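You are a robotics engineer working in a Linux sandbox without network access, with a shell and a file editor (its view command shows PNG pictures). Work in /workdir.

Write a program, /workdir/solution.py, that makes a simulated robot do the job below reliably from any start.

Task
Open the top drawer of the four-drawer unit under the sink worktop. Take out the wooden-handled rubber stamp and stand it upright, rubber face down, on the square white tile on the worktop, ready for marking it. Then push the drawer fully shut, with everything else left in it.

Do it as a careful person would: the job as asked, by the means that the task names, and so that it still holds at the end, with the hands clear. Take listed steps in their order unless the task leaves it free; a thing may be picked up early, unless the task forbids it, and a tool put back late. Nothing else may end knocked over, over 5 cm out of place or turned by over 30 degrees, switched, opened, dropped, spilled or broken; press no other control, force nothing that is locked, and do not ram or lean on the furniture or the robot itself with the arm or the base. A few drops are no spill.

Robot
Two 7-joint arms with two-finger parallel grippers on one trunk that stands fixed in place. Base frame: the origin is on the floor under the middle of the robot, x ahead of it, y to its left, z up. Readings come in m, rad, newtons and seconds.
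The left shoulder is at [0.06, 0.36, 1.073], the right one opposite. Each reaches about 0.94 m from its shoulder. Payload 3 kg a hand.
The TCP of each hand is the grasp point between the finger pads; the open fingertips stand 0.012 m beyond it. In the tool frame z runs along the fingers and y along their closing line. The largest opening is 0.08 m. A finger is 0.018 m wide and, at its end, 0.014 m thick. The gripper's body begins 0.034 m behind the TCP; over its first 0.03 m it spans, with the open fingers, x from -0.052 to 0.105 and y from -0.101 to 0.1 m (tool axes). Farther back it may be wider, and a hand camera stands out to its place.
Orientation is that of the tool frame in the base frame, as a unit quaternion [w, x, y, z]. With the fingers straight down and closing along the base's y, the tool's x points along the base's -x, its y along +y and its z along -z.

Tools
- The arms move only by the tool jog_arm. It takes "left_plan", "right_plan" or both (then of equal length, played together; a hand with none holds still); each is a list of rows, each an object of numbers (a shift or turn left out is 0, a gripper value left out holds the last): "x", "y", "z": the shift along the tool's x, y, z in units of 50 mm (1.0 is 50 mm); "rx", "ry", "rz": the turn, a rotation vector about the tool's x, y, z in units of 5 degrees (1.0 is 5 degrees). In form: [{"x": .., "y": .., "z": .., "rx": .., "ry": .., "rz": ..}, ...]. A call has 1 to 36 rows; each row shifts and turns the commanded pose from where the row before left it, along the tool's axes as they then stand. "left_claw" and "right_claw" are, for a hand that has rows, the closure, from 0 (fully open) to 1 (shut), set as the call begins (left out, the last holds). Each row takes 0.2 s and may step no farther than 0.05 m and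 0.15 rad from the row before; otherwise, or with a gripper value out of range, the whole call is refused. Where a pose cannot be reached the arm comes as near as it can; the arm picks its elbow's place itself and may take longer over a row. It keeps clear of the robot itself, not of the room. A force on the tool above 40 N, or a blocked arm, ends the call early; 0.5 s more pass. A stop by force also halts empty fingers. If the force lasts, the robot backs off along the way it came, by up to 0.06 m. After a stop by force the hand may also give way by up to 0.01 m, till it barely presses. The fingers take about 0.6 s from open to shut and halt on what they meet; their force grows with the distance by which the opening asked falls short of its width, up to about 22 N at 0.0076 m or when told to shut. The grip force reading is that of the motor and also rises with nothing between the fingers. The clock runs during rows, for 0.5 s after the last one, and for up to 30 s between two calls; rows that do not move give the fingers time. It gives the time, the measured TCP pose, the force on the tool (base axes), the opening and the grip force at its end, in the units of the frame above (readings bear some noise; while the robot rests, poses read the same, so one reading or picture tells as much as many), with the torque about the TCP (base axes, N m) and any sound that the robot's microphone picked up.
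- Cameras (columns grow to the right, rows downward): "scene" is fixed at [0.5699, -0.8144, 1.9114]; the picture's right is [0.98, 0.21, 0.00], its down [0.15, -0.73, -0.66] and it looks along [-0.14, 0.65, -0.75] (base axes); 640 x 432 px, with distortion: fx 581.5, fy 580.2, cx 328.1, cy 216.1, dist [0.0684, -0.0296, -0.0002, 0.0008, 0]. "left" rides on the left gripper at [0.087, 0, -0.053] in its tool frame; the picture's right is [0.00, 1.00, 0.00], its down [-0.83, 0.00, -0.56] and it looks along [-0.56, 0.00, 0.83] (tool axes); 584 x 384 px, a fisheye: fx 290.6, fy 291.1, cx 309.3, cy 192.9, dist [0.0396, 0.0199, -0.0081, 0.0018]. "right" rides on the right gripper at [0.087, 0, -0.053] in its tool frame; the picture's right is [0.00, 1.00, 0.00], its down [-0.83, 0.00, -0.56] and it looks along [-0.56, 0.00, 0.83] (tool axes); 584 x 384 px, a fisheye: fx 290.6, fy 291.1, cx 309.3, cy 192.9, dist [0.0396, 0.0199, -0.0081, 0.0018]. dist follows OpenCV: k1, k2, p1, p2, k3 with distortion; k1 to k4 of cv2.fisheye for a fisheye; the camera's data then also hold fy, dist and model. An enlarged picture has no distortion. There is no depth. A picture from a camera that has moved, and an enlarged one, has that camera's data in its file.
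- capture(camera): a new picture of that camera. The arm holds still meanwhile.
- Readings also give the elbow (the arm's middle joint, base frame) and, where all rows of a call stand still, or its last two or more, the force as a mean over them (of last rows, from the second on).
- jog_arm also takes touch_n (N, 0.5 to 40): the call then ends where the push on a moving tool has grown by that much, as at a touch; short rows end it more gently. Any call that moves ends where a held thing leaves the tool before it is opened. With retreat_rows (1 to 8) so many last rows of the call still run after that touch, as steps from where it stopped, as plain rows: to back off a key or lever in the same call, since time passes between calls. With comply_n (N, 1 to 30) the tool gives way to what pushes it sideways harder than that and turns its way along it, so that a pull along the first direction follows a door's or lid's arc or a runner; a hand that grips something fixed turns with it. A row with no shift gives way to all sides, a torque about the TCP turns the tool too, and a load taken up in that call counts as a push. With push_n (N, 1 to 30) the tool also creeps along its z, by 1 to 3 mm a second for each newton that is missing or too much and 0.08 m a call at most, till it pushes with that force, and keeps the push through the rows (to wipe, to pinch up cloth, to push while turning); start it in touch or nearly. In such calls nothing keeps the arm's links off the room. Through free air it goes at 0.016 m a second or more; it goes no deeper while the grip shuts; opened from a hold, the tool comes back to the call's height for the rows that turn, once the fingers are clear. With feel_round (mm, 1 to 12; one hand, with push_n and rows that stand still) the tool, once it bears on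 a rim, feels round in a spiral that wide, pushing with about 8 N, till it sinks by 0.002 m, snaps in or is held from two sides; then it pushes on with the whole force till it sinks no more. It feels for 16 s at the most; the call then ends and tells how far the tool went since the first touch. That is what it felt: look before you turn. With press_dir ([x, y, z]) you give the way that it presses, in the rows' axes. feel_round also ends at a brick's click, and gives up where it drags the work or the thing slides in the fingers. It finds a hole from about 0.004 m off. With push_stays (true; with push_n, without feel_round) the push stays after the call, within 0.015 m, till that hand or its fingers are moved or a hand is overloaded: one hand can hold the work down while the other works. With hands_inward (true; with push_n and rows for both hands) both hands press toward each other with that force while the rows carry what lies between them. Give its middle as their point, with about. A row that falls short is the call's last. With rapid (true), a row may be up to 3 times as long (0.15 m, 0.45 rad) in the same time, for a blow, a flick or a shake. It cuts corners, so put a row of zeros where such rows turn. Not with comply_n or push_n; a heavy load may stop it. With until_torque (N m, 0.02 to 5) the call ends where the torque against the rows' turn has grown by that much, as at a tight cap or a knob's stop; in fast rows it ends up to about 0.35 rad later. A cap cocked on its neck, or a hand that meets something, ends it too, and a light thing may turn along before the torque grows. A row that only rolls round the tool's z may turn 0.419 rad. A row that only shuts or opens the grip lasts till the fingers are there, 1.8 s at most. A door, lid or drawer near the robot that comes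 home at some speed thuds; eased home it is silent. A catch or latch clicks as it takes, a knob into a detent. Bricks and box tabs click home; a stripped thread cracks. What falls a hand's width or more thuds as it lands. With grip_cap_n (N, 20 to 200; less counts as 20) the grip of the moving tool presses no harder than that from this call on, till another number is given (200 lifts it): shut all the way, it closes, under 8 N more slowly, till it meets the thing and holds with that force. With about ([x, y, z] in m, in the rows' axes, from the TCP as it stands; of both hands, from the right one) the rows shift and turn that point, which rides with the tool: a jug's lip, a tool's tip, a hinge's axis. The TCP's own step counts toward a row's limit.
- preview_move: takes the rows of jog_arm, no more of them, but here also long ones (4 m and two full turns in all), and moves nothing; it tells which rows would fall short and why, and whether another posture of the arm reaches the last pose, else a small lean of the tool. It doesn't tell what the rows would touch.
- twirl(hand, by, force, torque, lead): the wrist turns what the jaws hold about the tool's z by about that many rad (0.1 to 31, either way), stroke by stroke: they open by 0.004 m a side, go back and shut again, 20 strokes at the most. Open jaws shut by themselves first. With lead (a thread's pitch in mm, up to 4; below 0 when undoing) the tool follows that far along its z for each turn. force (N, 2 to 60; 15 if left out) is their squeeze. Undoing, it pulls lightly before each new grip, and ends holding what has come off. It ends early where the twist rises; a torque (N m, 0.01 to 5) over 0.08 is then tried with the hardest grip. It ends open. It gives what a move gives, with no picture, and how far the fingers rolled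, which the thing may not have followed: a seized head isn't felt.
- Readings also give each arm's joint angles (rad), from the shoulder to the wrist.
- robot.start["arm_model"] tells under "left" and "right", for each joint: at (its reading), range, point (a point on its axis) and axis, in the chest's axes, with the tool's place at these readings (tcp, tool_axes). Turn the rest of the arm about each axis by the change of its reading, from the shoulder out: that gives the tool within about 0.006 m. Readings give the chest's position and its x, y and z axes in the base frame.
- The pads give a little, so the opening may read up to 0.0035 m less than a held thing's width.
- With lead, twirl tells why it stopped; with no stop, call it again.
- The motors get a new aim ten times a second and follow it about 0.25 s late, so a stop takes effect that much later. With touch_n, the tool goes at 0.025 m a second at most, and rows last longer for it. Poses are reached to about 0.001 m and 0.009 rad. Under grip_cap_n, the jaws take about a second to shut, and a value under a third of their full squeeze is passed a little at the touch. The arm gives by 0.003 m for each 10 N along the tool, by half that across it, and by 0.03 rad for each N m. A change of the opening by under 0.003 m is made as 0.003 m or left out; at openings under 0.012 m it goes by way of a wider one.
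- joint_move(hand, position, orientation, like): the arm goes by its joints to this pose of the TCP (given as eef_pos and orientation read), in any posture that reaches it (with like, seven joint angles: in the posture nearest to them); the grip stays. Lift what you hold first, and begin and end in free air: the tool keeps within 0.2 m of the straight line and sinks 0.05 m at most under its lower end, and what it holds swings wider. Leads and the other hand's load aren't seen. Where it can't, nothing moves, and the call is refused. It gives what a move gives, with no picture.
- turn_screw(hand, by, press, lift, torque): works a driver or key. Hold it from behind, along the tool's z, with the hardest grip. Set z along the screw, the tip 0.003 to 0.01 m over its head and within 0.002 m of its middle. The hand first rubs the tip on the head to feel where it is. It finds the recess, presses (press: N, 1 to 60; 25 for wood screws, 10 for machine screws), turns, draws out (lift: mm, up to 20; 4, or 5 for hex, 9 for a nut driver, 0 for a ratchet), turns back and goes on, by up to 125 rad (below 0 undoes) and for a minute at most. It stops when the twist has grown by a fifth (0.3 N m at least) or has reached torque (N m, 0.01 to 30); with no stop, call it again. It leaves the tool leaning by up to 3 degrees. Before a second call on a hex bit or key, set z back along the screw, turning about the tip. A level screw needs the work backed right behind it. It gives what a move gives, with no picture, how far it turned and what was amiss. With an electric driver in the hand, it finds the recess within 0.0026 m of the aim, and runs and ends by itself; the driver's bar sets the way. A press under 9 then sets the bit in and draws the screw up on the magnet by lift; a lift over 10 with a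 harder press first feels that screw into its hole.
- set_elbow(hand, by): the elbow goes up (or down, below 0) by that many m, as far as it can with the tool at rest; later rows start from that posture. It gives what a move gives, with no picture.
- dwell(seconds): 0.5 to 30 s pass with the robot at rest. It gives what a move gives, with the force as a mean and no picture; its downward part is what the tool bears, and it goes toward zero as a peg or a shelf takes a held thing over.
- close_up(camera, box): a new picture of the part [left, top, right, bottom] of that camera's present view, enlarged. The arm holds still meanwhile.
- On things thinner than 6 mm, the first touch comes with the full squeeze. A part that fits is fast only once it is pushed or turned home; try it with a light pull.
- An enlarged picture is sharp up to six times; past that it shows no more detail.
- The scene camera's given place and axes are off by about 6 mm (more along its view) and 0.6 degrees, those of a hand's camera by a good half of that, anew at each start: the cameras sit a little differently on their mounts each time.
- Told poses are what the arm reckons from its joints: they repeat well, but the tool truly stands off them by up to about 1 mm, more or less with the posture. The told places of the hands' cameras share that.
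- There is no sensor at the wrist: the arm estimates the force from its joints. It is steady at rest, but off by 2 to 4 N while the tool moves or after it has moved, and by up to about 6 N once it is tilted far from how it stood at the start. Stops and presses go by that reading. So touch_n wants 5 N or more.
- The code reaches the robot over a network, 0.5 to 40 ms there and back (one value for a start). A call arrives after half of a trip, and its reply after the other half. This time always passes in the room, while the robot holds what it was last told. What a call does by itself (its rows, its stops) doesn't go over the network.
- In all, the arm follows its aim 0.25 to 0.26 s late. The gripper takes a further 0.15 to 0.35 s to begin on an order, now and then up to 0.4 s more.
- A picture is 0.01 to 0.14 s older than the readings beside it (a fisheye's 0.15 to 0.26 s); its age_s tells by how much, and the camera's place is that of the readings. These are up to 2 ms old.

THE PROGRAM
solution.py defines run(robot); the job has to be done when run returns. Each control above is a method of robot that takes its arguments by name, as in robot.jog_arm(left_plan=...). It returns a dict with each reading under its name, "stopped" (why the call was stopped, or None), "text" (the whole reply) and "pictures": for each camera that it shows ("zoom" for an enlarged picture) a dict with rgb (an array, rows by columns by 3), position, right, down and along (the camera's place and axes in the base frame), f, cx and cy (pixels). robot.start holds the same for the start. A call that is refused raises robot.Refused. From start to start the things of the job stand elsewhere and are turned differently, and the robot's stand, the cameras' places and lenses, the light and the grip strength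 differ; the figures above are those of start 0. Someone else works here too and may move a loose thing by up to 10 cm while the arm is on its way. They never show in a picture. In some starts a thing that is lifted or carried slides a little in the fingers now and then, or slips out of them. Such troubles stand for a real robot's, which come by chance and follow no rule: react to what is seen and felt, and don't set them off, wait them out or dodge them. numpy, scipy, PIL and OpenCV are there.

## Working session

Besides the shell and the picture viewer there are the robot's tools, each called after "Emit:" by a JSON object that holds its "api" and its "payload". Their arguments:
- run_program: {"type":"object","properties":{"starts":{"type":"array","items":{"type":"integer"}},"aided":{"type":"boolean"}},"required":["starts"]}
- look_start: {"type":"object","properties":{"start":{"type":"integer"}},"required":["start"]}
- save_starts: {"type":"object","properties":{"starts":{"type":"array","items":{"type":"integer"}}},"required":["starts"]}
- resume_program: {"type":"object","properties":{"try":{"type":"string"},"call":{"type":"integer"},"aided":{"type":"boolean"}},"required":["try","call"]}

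Start 0 reads:
clock: 0.0
left_eef_pos: [0.4769, 0.2285, 1.1366]
left_orientation: [-0.001, 0.001, 1.0, 0.0]
left_force: [0.0, 0.0, 0.0]
left_wrist_torque: [0.0, 0.0, 0.0]
left_finger_gap: 0.08
left_grip_force: 0.1
left_joint angles: [0.148, -0.38, 0.14, 2.297, 0.056, 1.225, 0.257]
left_elbow: [0.0171, 0.355, 1.3968]
right_eef_pos: [0.5006, -0.2181, 1.1005]
right_orientation: [-0.001, 0.002, 1.0, 0.0]
right_force: [0.0, 0.0, 0.0]
right_wrist_torque: [0.0, 0.0, 0.0]
right_finger_gap: 0.08
right_grip_force: 0.0
right_joint angles: [0.155, -0.279, 0.145, 2.295, 0.044, 1.124, 0.279]
right_elbow: [0.05, -0.3501, 1.399]
chest position: [-0.0, -0.0001, 1.073]
chest axes: [[1.0, 0.0, 0.0], [0.0, 1.0, 0.0], [0.0, 0.0, 1.0]]
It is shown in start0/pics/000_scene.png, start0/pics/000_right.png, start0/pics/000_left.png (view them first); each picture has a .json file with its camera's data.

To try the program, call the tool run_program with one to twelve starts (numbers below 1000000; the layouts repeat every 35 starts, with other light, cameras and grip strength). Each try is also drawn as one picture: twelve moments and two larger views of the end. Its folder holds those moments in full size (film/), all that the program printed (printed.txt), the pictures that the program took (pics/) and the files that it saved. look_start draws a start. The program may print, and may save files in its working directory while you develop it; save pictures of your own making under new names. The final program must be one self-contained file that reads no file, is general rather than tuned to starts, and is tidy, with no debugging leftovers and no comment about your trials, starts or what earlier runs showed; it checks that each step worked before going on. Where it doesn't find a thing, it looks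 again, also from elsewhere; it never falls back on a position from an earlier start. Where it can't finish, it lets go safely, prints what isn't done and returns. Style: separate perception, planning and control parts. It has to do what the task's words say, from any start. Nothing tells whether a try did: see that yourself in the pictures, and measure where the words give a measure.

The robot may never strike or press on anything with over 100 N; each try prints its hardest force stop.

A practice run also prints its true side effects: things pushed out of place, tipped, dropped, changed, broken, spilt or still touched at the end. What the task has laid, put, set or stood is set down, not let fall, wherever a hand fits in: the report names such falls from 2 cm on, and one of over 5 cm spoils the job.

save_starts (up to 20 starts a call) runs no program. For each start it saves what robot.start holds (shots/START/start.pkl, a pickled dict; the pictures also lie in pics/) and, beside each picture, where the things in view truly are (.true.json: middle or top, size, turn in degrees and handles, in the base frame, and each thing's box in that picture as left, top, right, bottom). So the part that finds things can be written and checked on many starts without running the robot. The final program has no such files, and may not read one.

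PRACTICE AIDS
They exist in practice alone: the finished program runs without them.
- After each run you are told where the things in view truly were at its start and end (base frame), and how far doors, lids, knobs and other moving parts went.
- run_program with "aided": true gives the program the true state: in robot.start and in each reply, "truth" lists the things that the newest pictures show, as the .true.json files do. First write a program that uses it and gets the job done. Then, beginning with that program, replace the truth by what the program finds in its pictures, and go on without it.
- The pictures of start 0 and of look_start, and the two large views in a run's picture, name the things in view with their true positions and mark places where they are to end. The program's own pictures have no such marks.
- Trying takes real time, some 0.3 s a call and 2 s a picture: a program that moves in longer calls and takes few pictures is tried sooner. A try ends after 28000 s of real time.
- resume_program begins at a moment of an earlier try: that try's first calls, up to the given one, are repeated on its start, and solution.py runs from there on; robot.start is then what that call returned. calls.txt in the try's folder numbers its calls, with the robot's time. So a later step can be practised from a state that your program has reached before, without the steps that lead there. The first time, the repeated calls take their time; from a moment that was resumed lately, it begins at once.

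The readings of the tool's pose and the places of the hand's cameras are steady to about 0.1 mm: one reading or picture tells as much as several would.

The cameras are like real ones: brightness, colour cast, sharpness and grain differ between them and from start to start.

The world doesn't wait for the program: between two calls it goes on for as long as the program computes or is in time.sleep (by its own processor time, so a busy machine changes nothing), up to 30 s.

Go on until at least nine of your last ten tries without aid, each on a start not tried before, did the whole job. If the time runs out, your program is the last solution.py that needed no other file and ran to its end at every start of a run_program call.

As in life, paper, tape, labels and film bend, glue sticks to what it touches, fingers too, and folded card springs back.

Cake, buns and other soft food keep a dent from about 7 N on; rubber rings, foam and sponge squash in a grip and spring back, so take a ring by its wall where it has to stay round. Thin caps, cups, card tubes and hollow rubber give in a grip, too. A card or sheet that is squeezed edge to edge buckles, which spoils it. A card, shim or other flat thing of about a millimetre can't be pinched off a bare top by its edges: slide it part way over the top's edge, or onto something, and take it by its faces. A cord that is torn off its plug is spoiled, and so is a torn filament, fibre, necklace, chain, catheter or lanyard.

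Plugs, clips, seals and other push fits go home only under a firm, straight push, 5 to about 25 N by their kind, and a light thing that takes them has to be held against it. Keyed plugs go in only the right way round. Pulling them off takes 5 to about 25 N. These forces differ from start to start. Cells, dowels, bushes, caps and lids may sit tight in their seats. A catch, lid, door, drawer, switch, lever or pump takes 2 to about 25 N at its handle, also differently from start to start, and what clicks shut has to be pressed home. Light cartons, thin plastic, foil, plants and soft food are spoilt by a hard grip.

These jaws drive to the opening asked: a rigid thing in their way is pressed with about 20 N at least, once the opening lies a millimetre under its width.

```bash
cd /workdir; ls -laR . | head -50; cat start0/pics/*.json
```

```text
.:
total 16
drwxr-xr-x  4 agent agent 4096 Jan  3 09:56 .
drwxr-xr-x 22 root  root  4096 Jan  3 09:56 ..
drwxr-xr-x  2 agent agent 4096 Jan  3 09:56 pics
drwxr-xr-x  3 agent agent 4096 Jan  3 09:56 start0

./pics:
total 8
drwxr-xr-x 2 agent agent 4096 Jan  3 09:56 .
drwxr-xr-x 4 agent agent 4096 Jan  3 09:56 ..

./start0:
total 12
drwxr-xr-x 3 agent agent 4096 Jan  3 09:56 .
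drwxr-xr-x 4 agent agent 4096 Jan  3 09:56 ..
drwxr-xr-x 2 agent agent 4096 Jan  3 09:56 pics

./start0/pics:
total 948
drwxr-xr-x 2 agent agent   4096 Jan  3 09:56 .
drwxr-xr-x 3 agent agent   4096 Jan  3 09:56 ..
-rw-r--r-- 1 agent agent    272 Jan  1  1970 000_left.json
-rw-r--r-- 1 agent agent 291636 Jan  1  1970 000_left.png
-rw-r--r-- 1 agent agent    274 Jan  1  1970 000_right.json
-rw-r--r-- 1 agent agent 266875 Jan  1  1970 000_right.png
-rw-r--r-- 1 agent agent    276 Jan  1  1970 000_scene.json
-rw-r--r-- 1 agent agent 383548 Jan  1  1970 000_scene.png
{"position": [0.3915, 0.2291, 1.1908], "right": [0.0023, 1.0, -0.0006], "down": [0.8267, -0.0016, 0.5626], "along": [0.5626, -0.0017, -0.8267], "f": 290.6, "cx": 309.3, "cy": 192.9, "fy": 291.1, "dist": [0.0396, 0.0199, -0.0081, 0.0018], "model": "fisheye", "age_s": 0.21}{"position": [0.4142, -0.2185, 1.1534], "right": [0.0035, 1.0, -0.0008], "down": [0.8265, -0.0024, 0.5629], "along": [0.5629, -0.0027, -0.8266], "f": 290.6, "cx": 309.3, "cy": 192.9, "fy": 291.1, "dist": [0.0396, 0.0199, -0.0081, 0.0018], "model": "fisheye", "age_s": 0.161}{"position": [0.5699, -0.8144, 1.9114], "right": [0.9783, 0.2074, 0.0], "down": [0.155, -0.7309, -0.6646], "along": [-0.1379, 0.6502, -0.7472], "f": 581.5, "cx": 328.1, "cy": 216.1, "fy": 580.2, "dist": [0.0684, -0.0296, -0.0002, 0.0008, 0], "model": "radial", "age_s": 0.044}
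```

View /workdir/start0/pics/000_scene.png

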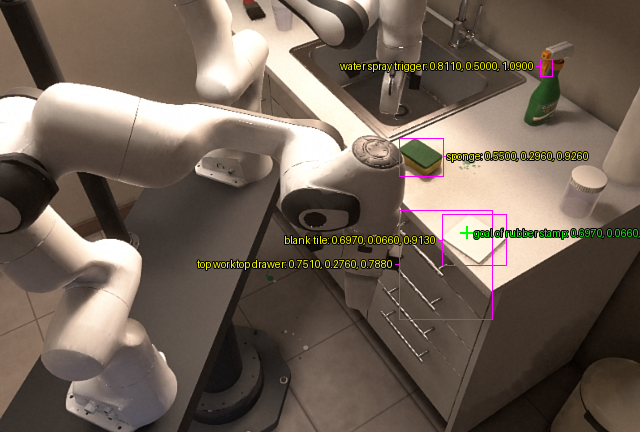

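View /workdir/start0/pics/000_right.png

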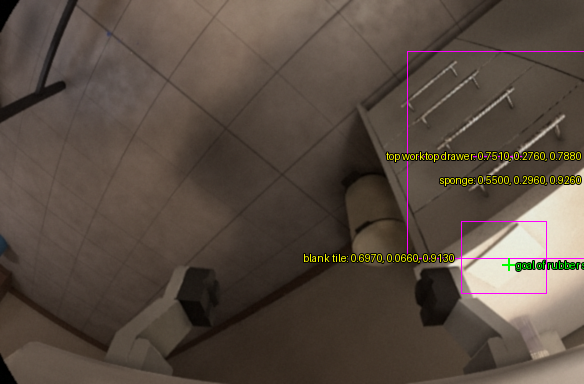

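View /workdir/start0/pics/000_left.png

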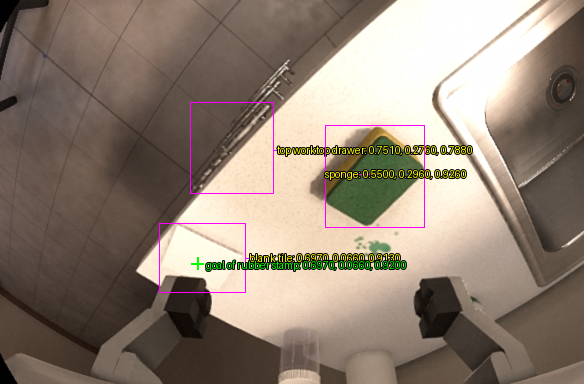

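Emit:
{"api": "save_starts", "payload": {"starts": [0,1,2,3,4,5,6,7,8,9,10,11,12,13,14,15,16,17,18,19]}}

```text
shots/0: start.pkl, pics/000_scene.true.json, pics/000_right.true.json, pics/000_left.true.json
shots/1: start.pkl, pics/000_scene.true.json, pics/000_right.true.json, pics/000_left.true.json
shots/2: start.pkl, pics/000_scene.true.json, pics/000_right.true.json, pics/000_left.true.json
shots/3: start.pkl, pics/000_scene.true.json, pics/000_right.true.json, pics/000_left.true.json
shots/4: start.pkl, pics/000_scene.true.json, pics/000_right.true.json, pics/000_left.true.json
shots/5: start.pkl, pics/000_scene.true.json, pics/000_right.true.json, pics/000_left.true.json
shots/6: start.pkl, pics/000_scene.true.json, pics/000_right.true.json, pics/000_left.true.json
shots/7: start.pkl, pics/000_scene.true.json, pics/000_right.true.json, pics/000_left.true.json
shots/8: start.pkl, pics/000_scene.true.json, pics/000_right.true.json, pics/000_left.true.json
shots/9: start.pkl, pics/000_scene.true.json, pics/000_right.true.json, pics/000_left.true.json
shots/10: start.pkl, pics/000_scene.true.json, pics/000_right.true.json, pics/000_left.true.json
shots/11: start.pkl, pics/000_scene.true.json, pics/000_right.true.json, pics/000_left.true.json
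shots/12: start.pkl, pics/000_scene.true.json, pics/000_right.true.json, pics/000_left.true.json
shots/13: start.pkl, pics/000_scene.true.json, pics/000_right.true.json, pics/000_left.true.json
shots/14: start.pkl, pics/000_scene.true.json, pics/000_right.true.json, pics/000_left.true.json
shots/15: start.pkl, pics/000_scene.true.json, pics/000_right.true.json, pics/000_left.true.json
shots/16: start.pkl, pics/000_scene.true.json, pics/000_right.true.json, pics/000_left.true.json
shots/17: start.pkl, pics/000_scene.true.json, pics/000_right.true.json, pics/000_left.true.json
shots/18: start.pkl, pics/000_scene.true.json, pics/000_right.true.json, pics/000_left.true.json
shots/19: start.pkl, pics/000_scene.true.json, pics/000_right.true.json, pics/000_left.true.json
```

```bash
cd /workdir; ls shots/0 shots/0/pics; cat shots/0/pics/000_scene.true.json; echo; cat shots/0/pics/000_right.true.json; echo; python3 -c "
import pickle
d=pickle.load(open('shots/0/start.pkl','rb'))
for k,v in d.items():
    if k=='pictures':
        for c,p in v.items(): print(c,{a:(b if a!='rgb' else b.shape) for a,b in p.items()})
    else: print(k,repr(v))
"; nproc; free -g; python3 -c "import cv2,scipy,numpy;print(cv2.__version__,scipy.__version__,numpy.__version__)"; pip list 2>/dev/null
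```

```text
shots/0:
pics
start.pkl

shots/0/pics:
000_left.json
000_left.png
000_left.true.json
000_right.json
000_right.png
000_right.true.json
000_scene.json
000_scene.png
000_scene.true.json
{"time_s": 0.0, "things": [{"name": "top worktop drawer", "centre": [0.751, 0.276, 0.788], "handles": [[0.577, 0.102, 0.805]], "moves": "slides", "axis": [-0.71, -0.71, 0.0], "now": 0.0, "shut_open": [0.0, 0.475], "box": [399, 210, 492, 319]}, {"name": "blank tile", "centre": [0.697, 0.066, 0.913], "size": [0.1, 0.1, 0.007], "yaw": -123.0, "tilt": 0, "foot_top_z": [0.91, 0.917], "box": [442, 214, 506, 265]}, {"name": "sponge", "centre": [0.55, 0.296, 0.926], "corners": [[0.569, 0.245, 0.927], [0.604, 0.294, 0.913], [0.531, 0.346, 0.913], [0.496, 0.297, 0.913]], "top_z": 0.942, "box": [399, 138, 443, 176]}, {"name": "water spray trigger", "centre": [0.811, 0.5, 1.09], "handles": [[0.806, 0.495, 1.085]], "moves": "turns", "axis": [0.71, -0.71, 0.0], "pivot": [0.814, 0.503, 1.113], "now": -0.0, "shut_open": [0.0, 20.0], "box": [540, 59, 552, 76]}]}
{"time_s": 0.0, "things": [{"name": "top worktop drawer", "centre": [0.751, 0.276, 0.788], "handles": [[0.577, 0.102, 0.805]], "moves": "slides", "axis": [-0.71, -0.71, 0.0], "now": 0.0, "shut_open": [0.0, 0.475], "box": [407, 51, 636, 258]}, {"name": "blank tile", "centre": [0.697, 0.066, 0.913], "size": [0.1, 0.1, 0.007], "yaw": -123.0, "tilt": 0, "foot_top_z": [0.91, 0.917], "box": [461, 221, 546, 293]}, {"name": "sponge", "centre": [0.55, 0.296, 0.926], "corners": [[0.569, 0.245, 0.927], [0.604, 0.294, 0.913], [0.531, 0.346, 0.913], [0.496, 0.297, 0.913]], "top_z": 0.942, "box": [618, 140, 662, 218]}, {"name": "water spray trigger", "centre": [0.811, 0.5, 1.09], "handles": [[0.806, 0.495, 1.085]], "moves": "turns", "axis": [0.71, -0.71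, 0.0], "pivot": [0.814, 0.503, 1.113], "now": -0.0, "shut_open": [0.0, 20.0]}]}
stopped None
text 'clock: 0.0\nleft_eef_pos: [0.4769, 0.2285, 1.1366]\nleft_orientation: [-0.001, 0.001, 1.0, 0.0]\nleft_force: [0.0, 0.0, 0.0]\nleft_wrist_torque: [0.0, 0.0, 0.0]\nleft_finger_gap: 0.08\nleft_grip_force: 0.1\nleft_joint angles: [0.148, -0.38, 0.14, 2.297, 0.056, 1.225, 0.257]\nleft_elbow: [0.0171, 0.355, 1.3968]\nright_eef_pos: [0.5006, -0.2181, 1.1005]\nright_orientation: [-0.001, 0.002, 1.0, 0.0]\nright_force: [0.0, 0.0, 0.0]\nright_wrist_torque: [0.0, 0.0, 0.0]\nright_finger_gap: 0.08\nright_grip_force: 0.0\nright_joint angles: [0.155, -0.279, 0.145, 2.295, 0.044, 1.124, 0.279]\nright_elbow: [0.05, -0.3501, 1.399]\nchest position: [-0.0, -0.0001, 1.073]\nchest axes: [[1.0, 0.0, 0.0], [0.0, 1.0, 0.0], [0.0, 0.0, 1.0]]'
clock 0.0
left_eef_pos [0.4769, 0.2285, 1.1366]
left_orientation [-0.001, 0.001, 1.0, 0.0]
left_force [0.0, 0.0, 0.0]
left_wrist_torque [0.0, 0.0, 0.0]
left_finger_gap 0.08
left_grip_force 0.1
left_joint angles [0.148, -0.38, 0.14, 2.297, 0.056, 1.225, 0.257]
left_elbow [0.0171, 0.355, 1.3968]
right_eef_pos [0.5006, -0.2181, 1.1005]
right_orientation [-0.001, 0.002, 1.0, 0.0]
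right_force [0.0, 0.0, 0.0]
right_wrist_torque [0.0, 0.0, 0.0]
right_finger_gap 0.08
right_grip_force 0.0
right_joint angles [0.155, -0.279, 0.145, 2.295, 0.044, 1.124, 0.279]
right_elbow [0.05, -0.3501, 1.399]
chest position [-0.0, -0.0001, 1.073]
chest axes [[1.0, 0.0, 0.0], [0.0, 1.0, 0.0], [0.0, 0.0, 1.0]]
scene {'position': array([ 0.5699, -0.8144,  1.9114]), 'right': array([0.9783, 0.2074, 0.    ]), 'down': array([ 0.155 , -0.7309, -0.6646]), 'along': array([-0.1379,  0.6502, -0.7472]), 'f': 581.5, 'cx': 328.1, 'cy': 216.1, 'fy': 580.2, 'dist': array([ 0.0684, -0.0296, -0.0002,  0.0008,  0.    ]), 'model': 'radial', 'age_s': 0.044, 'rgb': (432, 640, 3)}
right {'position': array([ 0.4142, -0.2185,  1.1534]), 'right': array([ 3.5e-03,  1.0e+00, -8.0e-04]), 'down': array([ 0.8265, -0.0024,  0.5629]), 'along': array([ 0.5629, -0.0027, -0.8266]), 'f': 290.6, 'cx': 309.3, 'cy': 192.9, 'fy': 291.1, 'dist': array([ 0.0396,  0.0199, -0.0081,  0.0018]), 'model': 'fisheye', 'age_s': 0.161, 'rgb': (384, 584, 3)}
left {'position': array([0.3915, 0.2291, 1.1908]), 'right': array([ 2.3e-03,  1.0e+00, -6.0e-04]), 'down': array([ 0.8267, -0.0016,  0.5626]), 'along': array([ 0.5626, -0.0017, -0.8267]), 'f': 290.6, 'cx': 309.3, 'cy': 192.9, 'fy': 291.1, 'dist': array([ 0.0396,  0.0199, -0.0081,  0.0018]), 'model': 'fisheye', 'age_s': 0.21, 'rgb': (384, 584, 3)}
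arm_model {'left': {'at': [0.14783, -0.38135, 0.13945, 2.29598, 0.0555, 1.22522, 0.25674], 'range': [[-2.86234, 2.86234], [-1.72788, 1.72788], [-2.86234, 2.86234], [0.10472, 3.03687], [-2.86234, 2.86234], [-0.57596, 3.12414], [-3.64774, 2.07694]], 'point': [[0.06, 0.36, 0.0], [0.06, 0.36, 0.0], [-0.0563, 0.3773, 0.2933], [0.017, 0.3548, 0.3237], [0.392, 0.2509, 0.2707], [0.392, 0.2509, 0.2707], [0.477, 0.2284, 0.1636]], 'axis': [[0.0, 0.0, -1.0], [0.1473, 0.9891, 0.0], [0.3681, -0.0548, -0.9282], [0.2734, 0.9605, 0.0517], [-0.9092, 0.2405, 0.3399], [0.2556, 0.9668, -0.0004], [0.0013, 0.0001, 1.0]], 'slides': [False, False, False, False, False, False, False], 'tcp': [0.4768, 0.2284, 0.0636], 'tool_axes': [[-1.0, 0.0017, 0.0013], [0.0017, 1.0, -0.0001], [-0.0013, -0.0001, -1.0]]}, 'right': {'at': [0.15568, -0.27925, 0.14486, 2.29476, 0.04416, 1.12469, 0.27855], 'range': [[-2.86234, 2.86234], [-1.72788, 1.72788], [-2.86234, 2.86234], [0.10472, 3.03687], [-2.86234, 2.86234], [-0.57596, 3.12414], [-3.64774, 2.07694]], 'point': [[0.06, -0.36, 0.0], [0.06, -0.36, 0.0], [-0.0261, -0.3735, 0.3038], [0.0496, -0.3496, 0.3263], [0.4161, -0.2421, 0.2346], [0.4161, -0.2421, 0.2346], [0.5006, -0.2181, 0.1275]], 'axis': [[0.0, 0.0, 1.0], [-0.155, 0.9879, 0.0], [-0.2724, -0.0427, 0.9612], [-0.2905, 0.9561, -0.0398], [0.8676, 0.2456, -0.4323], [-0.2724, 0.9622, 0.0], [-0.0009, -0.0002, -1.0]], 'slides': [False, False, False, False, False, False, False], 'tcp': [0.5005, -0.2181, 0.0275], 'tool_axes': [[-1.0, 0.0028, 0.0009], [0.0028, 1.0, -0.0002], [-0.0009, -0.0002, -1.0]]}}
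2
               total        used        free      shared  buff/cache   available
Mem:               3           0           3           0           0           3
Swap:              0           0           0
4.12.0 1.16.1 2.3.5
```

Emit:
{"api": "save_starts", "payload": {"starts": [20,21,22,23,24,25,26,27,28,29,30,31,32,33,34]}}

```text
shots/20: start.pkl, pics/000_scene.true.json, pics/000_right.true.json, pics/000_left.true.json
shots/21: start.pkl, pics/000_scene.true.json, pics/000_right.true.json, pics/000_left.true.json
shots/22: start.pkl, pics/000_scene.true.json, pics/000_right.true.json, pics/000_left.true.json
shots/23: start.pkl, pics/000_scene.true.json, pics/000_right.true.json, pics/000_left.true.json
shots/24: start.pkl, pics/000_scene.true.json, pics/000_right.true.json, pics/000_left.true.json
shots/25: start.pkl, pics/000_scene.true.json, pics/000_right.true.json, pics/000_left.true.json
shots/26: start.pkl, pics/000_scene.true.json, pics/000_right.true.json, pics/000_left.true.json
shots/27: start.pkl, pics/000_scene.true.json, pics/000_right.true.json, pics/000_left.true.json
shots/28: start.pkl, pics/000_scene.true.json, pics/000_right.true.json, pics/000_left.true.json
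shots/29: start.pkl, pics/000_scene.true.json, pics/000_right.true.json, pics/000_left.true.json
shots/30: start.pkl, pics/000_scene.true.json, pics/000_right.true.json, pics/000_left.true.json
shots/31: start.pkl, pics/000_scene.true.json, pics/000_right.true.json, pics/000_left.true.json
shots/32: start.pkl, pics/000_scene.true.json, pics/000_right.true.json, pics/000_left.true.json
shots/33: start.pkl, pics/000_scene.true.json, pics/000_right.true.json, pics/000_left.true.json
shots/34: start.pkl, pics/000_scene.true.json, pics/000_right.true.json, pics/000_left.true.json
```

```bash
cd /workdir; cat > summ.py <<'E'
import pickle,json,numpy as np,cv2,os,sys
for s in range(35):
    d=pickle.load(open(f'shots/{s}/start.pkl','rb'))
    th={}
    for c in ['scene','left','right']:
        for t in json.load(open(f'shots/{s}/pics/000_{c}.true.json'))['things']: th[t['name']]=t
    dr=th.get('top worktop drawer',{}); ti=th.get('blank tile',{})
    print(s,dr.get('handles'),dr.get('axis'),dr.get('centre'),dr.get('shut_open'),'tile',ti.get('centre'),ti.get('size'),ti.get('yaw'),'L',d['left_eef_pos'],'R',d['right_eef_pos'],d['chest position'],[k for k in th if k not in('top worktop drawer','blank tile')])
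for cam in ['scene','left','right']:
  for p in range(0,35,12):
    ims=[]
    for s in range(p,p+12):
        if s<35:
            d=pickle.load(open(f'shots/{s}/start.pkl','rb'))
            im=d['pictures'][cam]['rgb'][:,:,::-1].copy() if 'pictures' in d else None
            im=cv2.resize(im,(640,432)); cv2.putText(im,str(s),(10,30),0,1,(0,255,255),2)
        else: im=np.zeros((432,640,3),np.uint8)
        ims.append(im)
    m=np.vstack([np.hstack(ims[i:i+3]) for i in range(0,12,3)])
    cv2.imwrite(f'/tmp/m_{cam}_{p}.png',m)
E
python3 summ.py
```

```text
0 [[0.577, 0.102, 0.805]] [-0.71, -0.71, 0.0] [0.751, 0.276, 0.788] [0.0, 0.475] tile [0.697, 0.066, 0.913] [0.1, 0.1, 0.007] -123.0 L [0.4769, 0.2285, 1.1366] R [0.5006, -0.2181, 1.1005] [-0.0, -0.0001, 1.073] ['sponge', 'water spray trigger']
1 [[0.68, 0.164, 0.805]] [-1.0, 0.0, 0.0] [0.926, 0.164, 0.788] [0.0, 0.475] tile [0.866, -0.016, 0.913] [0.1, 0.1, 0.007] 40.0 L [0.4815, 0.4307, 1.1781] R [0.668, -0.066, 1.1238] [-0.0001, -0.0, 1.0731] ['storage jar lid', 'storage jar', 'sponge']
2 [[0.58, 0.063, 0.805]] [-1.0, 0.0, 0.0] [0.826, 0.063, 0.788] [0.0, 0.475] tile [0.751, -0.099, 0.913] [0.1, 0.1, 0.007] 97.0 L [0.5009, 0.2555, 1.2013] R [0.645, -0.2016, 1.1452] [-0.0, -0.0001, 1.0729] ['storage jar lid', 'storage jar', 'sponge']
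3 [[0.58, -0.286, 0.805]] [-1.0, 0.0, 0.0] [0.826, -0.286, 0.788] [0.0, 0.475] tile [0.624, -0.308, 0.913] [0.1, 0.1, 0.007] -85.0 L [0.4848, -0.0186, 1.186] R [0.3406, -0.4313, 1.1379] [0.0001, 0.0, 1.073] ['sponge']
4 [[0.63, 0.013, 0.805]] [-1.0, 0.0, 0.0] [0.876, 0.013, 0.788] [0.0, 0.475] tile [0.823, -0.145, 0.913] [0.1, 0.1, 0.007] -64.0 L [0.6208, 0.2357, 1.1503] R [0.575, -0.2235, 1.177] [0.0001, -0.0, 1.0731] ['sponge', 'storage jar lid', 'storage jar']
5 [[0.597, -0.082, 0.805]] [-0.71, 0.71, 0.0] [0.771, -0.256, 0.788] [0.0, 0.475] tile [0.799, -0.252, 0.913] [0.1, 0.1, 0.007] -175.0 L [0.5499, 0.2609, 1.1987] R [0.5914, -0.2142, 1.1165] [0.0, -0.0001, 1.0729] ['storage jar lid', 'storage jar', 'sponge', 'water spray trigger', 'kitchen roll']
6 [[0.53, 0.013, 0.805]] [-1.0, 0.0, 0.0] [0.776, 0.013, 0.788] [0.0, 0.475] tile [0.886, 0.07, 0.913] [0.1, 0.1, 0.007] -97.0 L [0.6329, 0.2511, 1.1853] R [0.628, -0.2685, 1.1943] [0.0, -0.0001, 1.073] ['sponge', 'storage jar lid', 'storage jar', 'water spray trigger', 'water spray']
7 [[0.53, -0.086, 0.805]] [-1.0, 0.0, 0.0] [0.776, -0.086, 0.788] [0.0, 0.475] tile [0.756, -0.098, 0.913] [0.1, 0.1, 0.007] 43.0 L [0.5212, 0.1062, 1.1669] R [0.5218, -0.3391, 1.1459] [0.0001, 0.0001, 1.073] ['sponge', 'storage jar lid', 'storage jar']
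8 [[0.58, -0.037, 0.805]] [-1.0, 0.0, 0.0] [0.826, -0.037, 0.788] [0.0, 0.475] tile [0.892, -0.035, 0.913] [0.1, 0.1, 0.007] 122.0 L [0.6393, 0.226, 1.1704] R [0.5886, -0.3215, 1.1341] [0.0, -0.0, 1.073] ['sponge', 'storage jar lid', 'storage jar', 'water spray trigger']
9 [[0.78, 0.063, 0.805]] [-1.0, 0.0, 0.0] [1.026, 0.063, 0.788] [0.0, 0.475] tile [0.857, -0.095, 0.913] [0.1, 0.1, 0.007] 41.0 L [0.5993, 0.288, 1.1494] R [0.5868, -0.1849, 1.1558] [0.0, -0.0001, 1.0728] ['sponge']
10 [[0.53, 0.013, 0.805]] [-1.0, 0.0, 0.0] [0.776, 0.013, 0.788] [0.0, 0.475] tile [0.631, -0.116, 0.913] [0.1, 0.1, 0.007] 68.0 L [0.4765, 0.2022, 1.131] R [0.6204, -0.3127, 1.1553] [0.0, 0.0002, 1.073] ['sponge', 'storage jar lid', 'storage jar']
11 [[0.63, 0.013, 0.805]] [-1.0, 0.0, 0.0] [0.876, 0.013, 0.788] [0.0, 0.475] tile [0.727, -0.075, 0.913] [0.1, 0.1, 0.007] 114.0 L [0.6562, 0.209, 1.1165] R [0.6523, -0.2309, 1.1753] [0.0001, -0.0001, 1.0729] ['sponge', 'storage jar lid', 'storage jar']
12 [[0.648, 0.031, 0.805]] [-0.71, -0.71, 0.0] [0.822, 0.205, 0.788] [0.0, 0.475] tile [0.716, 0.305, 0.913] [0.1, 0.1, 0.007] -142.0 L [0.5638, 0.1942, 1.1154] R [0.6344, -0.2502, 1.1521] [0.0, 0.0002, 1.0729] ['sponge', 'water spray trigger', 'storage jar lid']
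13 [[0.58, -0.036, 0.805]] [-1.0, 0.0, 0.0] [0.826, -0.036, 0.788] [0.0, 0.475] tile [0.869, -0.056, 0.913] [0.1, 0.1, 0.007] -37.0 L [0.5179, 0.2466, 1.1666] R [0.5513, -0.2594, 1.1206] [0.0, -0.0, 1.073] ['sponge', 'storage jar lid', 'storage jar']
14 [[0.58, -0.037, 0.805]] [-1.0, 0.0, 0.0] [0.826, -0.037, 0.788] [0.0, 0.475] tile [0.841, 0.067, 0.913] [0.1, 0.1, 0.007] 94.0 L [0.5816, 0.1888, 1.2009] R [0.5859, -0.2515, 1.1117] [0.0, -0.0, 1.073] ['sponge', 'storage jar lid', 'storage jar']
15 [[0.648, 0.102, 0.805]] [-0.71, -0.71, 0.0] [0.822, 0.276, 0.788] [0.0, 0.475] tile [0.766, 0.209, 0.913] [0.1, 0.1, 0.007] -130.0 L [0.5182, 0.286, 1.2058] R [0.6485, -0.1852, 1.1783] [0.0, 0.0001, 1.0731] ['sponge', 'water spray trigger']
16 [[0.63, -0.186, 0.805]] [-1.0, 0.0, 0.0] [0.876, -0.186, 0.788] [0.0, 0.475] tile [0.929, -0.048, 0.913] [0.1, 0.1, 0.007] -52.0 L [0.5582, 0.0343, 1.1652] R [0.5318, -0.4265, 1.2068] [0.0, 0.0001, 1.0729] ['sponge']
17 [[0.53, 0.013, 0.805]] [-1.0, 0.0, 0.0] [0.776, 0.013, 0.788] [0.0, 0.475] tile [0.882, 0.068, 0.913] [0.1, 0.1, 0.007] 169.0 L [0.535, 0.2732, 1.1372] R [0.5779, -0.2375, 1.0999] [0.0001, 0.0001, 1.0731] ['sponge', 'storage jar lid', 'storage jar']
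18 [[0.63, -0.086, 0.805]] [-1.0, 0.0, 0.0] [0.876, -0.086, 0.788] [0.0, 0.475] tile [0.926, -0.092, 0.913] [0.1, 0.1, 0.007] -178.0 L [0.5765, 0.1752, 1.127] R [0.4708, -0.2204, 1.1752] [0.0001, 0.0001, 1.073] ['sponge']
19 [[0.53, 0.014, 0.805]] [-1.0, 0.0, 0.0] [0.776, 0.014, 0.788] [0.0, 0.475] tile [0.597, -0.074, 0.913] [0.1, 0.1, 0.007] 50.0 L [0.5287, 0.2389, 1.1591] R [0.59, -0.2635, 1.1594] [-0.0002, 0.0003, 1.073] ['sponge', 'storage jar lid', 'storage jar']
20 [[0.68, -0.037, 0.805]] [-1.0, 0.0, 0.0] [0.926, -0.037, 0.788] [0.0, 0.475] tile [0.743, -0.05, 0.913] [0.1, 0.1, 0.007] 62.0 L [0.5721, 0.211, 1.1876] R [0.5373, -0.2266, 1.1733] [-0.0, 0.0001, 1.0729] ['sponge']
21 [[0.58, -0.037, 0.805]] [-1.0, 0.0, 0.0] [0.826, -0.037, 0.788] [0.0, 0.475] tile [0.847, -0.018, 0.913] [0.1, 0.1, 0.007] 62.0 L [0.5509, 0.1716, 1.1633] R [0.5332, -0.2411, 1.1086] [-0.0002, -0.0, 1.073] ['sponge', 'storage jar lid', 'storage jar']
22 [[0.63, -0.086, 0.805]] [-1.0, 0.0, 0.0] [0.876, -0.086, 0.788] [0.0, 0.475] tile [0.87, -0.089, 0.913] [0.1, 0.1, 0.007] 149.0 L [0.6359, 0.1264, 1.1014] R [0.5685, -0.3887, 1.1354] [-0.0002, 0.0002, 1.0731] ['sponge', 'storage jar lid', 'storage jar']
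23 [[0.68, 0.063, 0.805]] [-1.0, 0.0, 0.0] [0.926, 0.063, 0.788] [0.0, 0.475] tile [0.85, -0.116, 0.913] [0.1, 0.1, 0.007] 79.0 L [0.5975, 0.3177, 1.1639] R [0.6408, -0.2357, 1.1846] [0.0, 0.0, 1.073] ['sponge', 'storage jar lid', 'storage jar']
24 [[0.53, 0.013, 0.805]] [-1.0, 0.0, 0.0] [0.776, 0.013, 0.788] [0.0, 0.475] tile [0.599, -0.131, 0.913] [0.1, 0.1, 0.007] 24.0 L [0.4976, 0.1752, 1.116] R [0.5806, -0.2392, 1.1367] [0.0001, 0.0, 1.0729] ['sponge', 'storage jar lid', 'storage jar']
25 [[0.73, -0.087, 0.805]] [-1.0, 0.0, 0.0] [0.976, -0.087, 0.788] [0.0, 0.475] tile [0.855, -0.133, 0.913] [0.1, 0.1, 0.007] 88.0 L [0.6474, 0.1873, 1.1339] R [0.4942, -0.3372, 1.1774] [0.0002, -0.0002, 1.0729] ['sponge']
26 [[0.63, 0.013, 0.805]] [-1.0, 0.0, 0.0] [0.876, 0.013, 0.788] [0.0, 0.475] tile [0.724, -0.011, 0.913] [0.1, 0.1, 0.007] -158.0 L [0.4789, 0.2649, 1.1316] R [0.6149, -0.2075, 1.1314] [0.0002, 0.0001, 1.073] ['sponge', 'storage jar lid', 'storage jar']
27 [[0.73, 0.013, 0.805]] [-1.0, 0.0, 0.0] [0.976, 0.013, 0.788] [0.0, 0.475] tile [0.838, -0.06, 0.913] [0.1, 0.1, 0.007] -104.0 L [0.5687, 0.2518, 1.1023] R [0.5238, -0.1501, 1.1944] [-0.0001, 0.0, 1.073] ['sponge']
28 [[0.58, -0.037, 0.805]] [-1.0, 0.0, 0.0] [0.826, -0.037, 0.788] [0.0, 0.475] tile [0.785, -0.009, 0.913] [0.1, 0.1, 0.007] 4.0 L [0.608, 0.1907, 1.1317] R [0.5487, -0.206, 1.1882] [-0.0, 0.0001, 1.073] ['sponge', 'storage jar lid', 'storage jar', 'water spray trigger']
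29 [[0.68, -0.036, 0.805]] [-1.0, 0.0, 0.0] [0.926, -0.036, 0.788] [0.0, 0.475] tile [0.809, -0.168, 0.913] [0.1, 0.1, 0.007] 176.0 L [0.5991, 0.2649, 1.1542] R [0.573, -0.2941, 1.1936] [-0.0, -0.0, 1.0729] ['sponge']
30 [[0.58, 0.063, 0.805]] [-1.0, 0.0, 0.0] [0.826, 0.063, 0.788] [0.0, 0.475] tile [0.777, -0.055, 0.913] [0.1, 0.1, 0.007] -115.0 L [0.6204, 0.301, 1.1258] R [0.6049, -0.1484, 1.1079] [0.0, 0.0001, 1.0731] ['sponge', 'storage jar lid', 'storage jar']
31 [[0.58, -0.037, 0.805]] [-1.0, 0.0, 0.0] [0.826, -0.037, 0.788] [0.0, 0.475] tile [0.828, 0.072, 0.913] [0.1, 0.1, 0.007] -71.0 L [0.5323, 0.2065, 1.1968] R [0.4921, -0.1624, 1.2053] [-0.0002, 0.0, 1.073] ['sponge']
32 [[0.73, 0.014, 0.805]] [-1.0, 0.0, 0.0] [0.976, 0.014, 0.788] [0.0, 0.475] tile [0.825, 0.008, 0.913] [0.1, 0.1, 0.007] -76.0 L [0.5021, 0.2348, 1.1347] R [0.5193, -0.1275, 1.1471] [0.0001, 0.0001, 1.0731] ['sponge']
33 [[0.719, 0.031, 0.805]] [-0.71, -0.71, 0.0] [0.893, 0.205, 0.788] [0.0, 0.475] tile [0.786, 0.07, 0.913] [0.1, 0.1, 0.007] -178.0 L [0.5842, 0.2295, 1.1848] R [0.4642, -0.2967, 1.1194] [-0.0002, -0.0001, 1.073] ['sponge', 'water spray trigger']
34 [[0.68, -0.037, 0.805]] [-1.0, 0.0, 0.0] [0.926, -0.037, 0.788] [0.0, 0.475] tile [0.924, 0.085, 0.913] [0.1, 0.1, 0.007] -153.0 L [0.6122, 0.2535, 1.1174] R [0.4949, -0.1555, 1.1789] [0.0001, -0.0001, 1.0729] ['sponge']
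```

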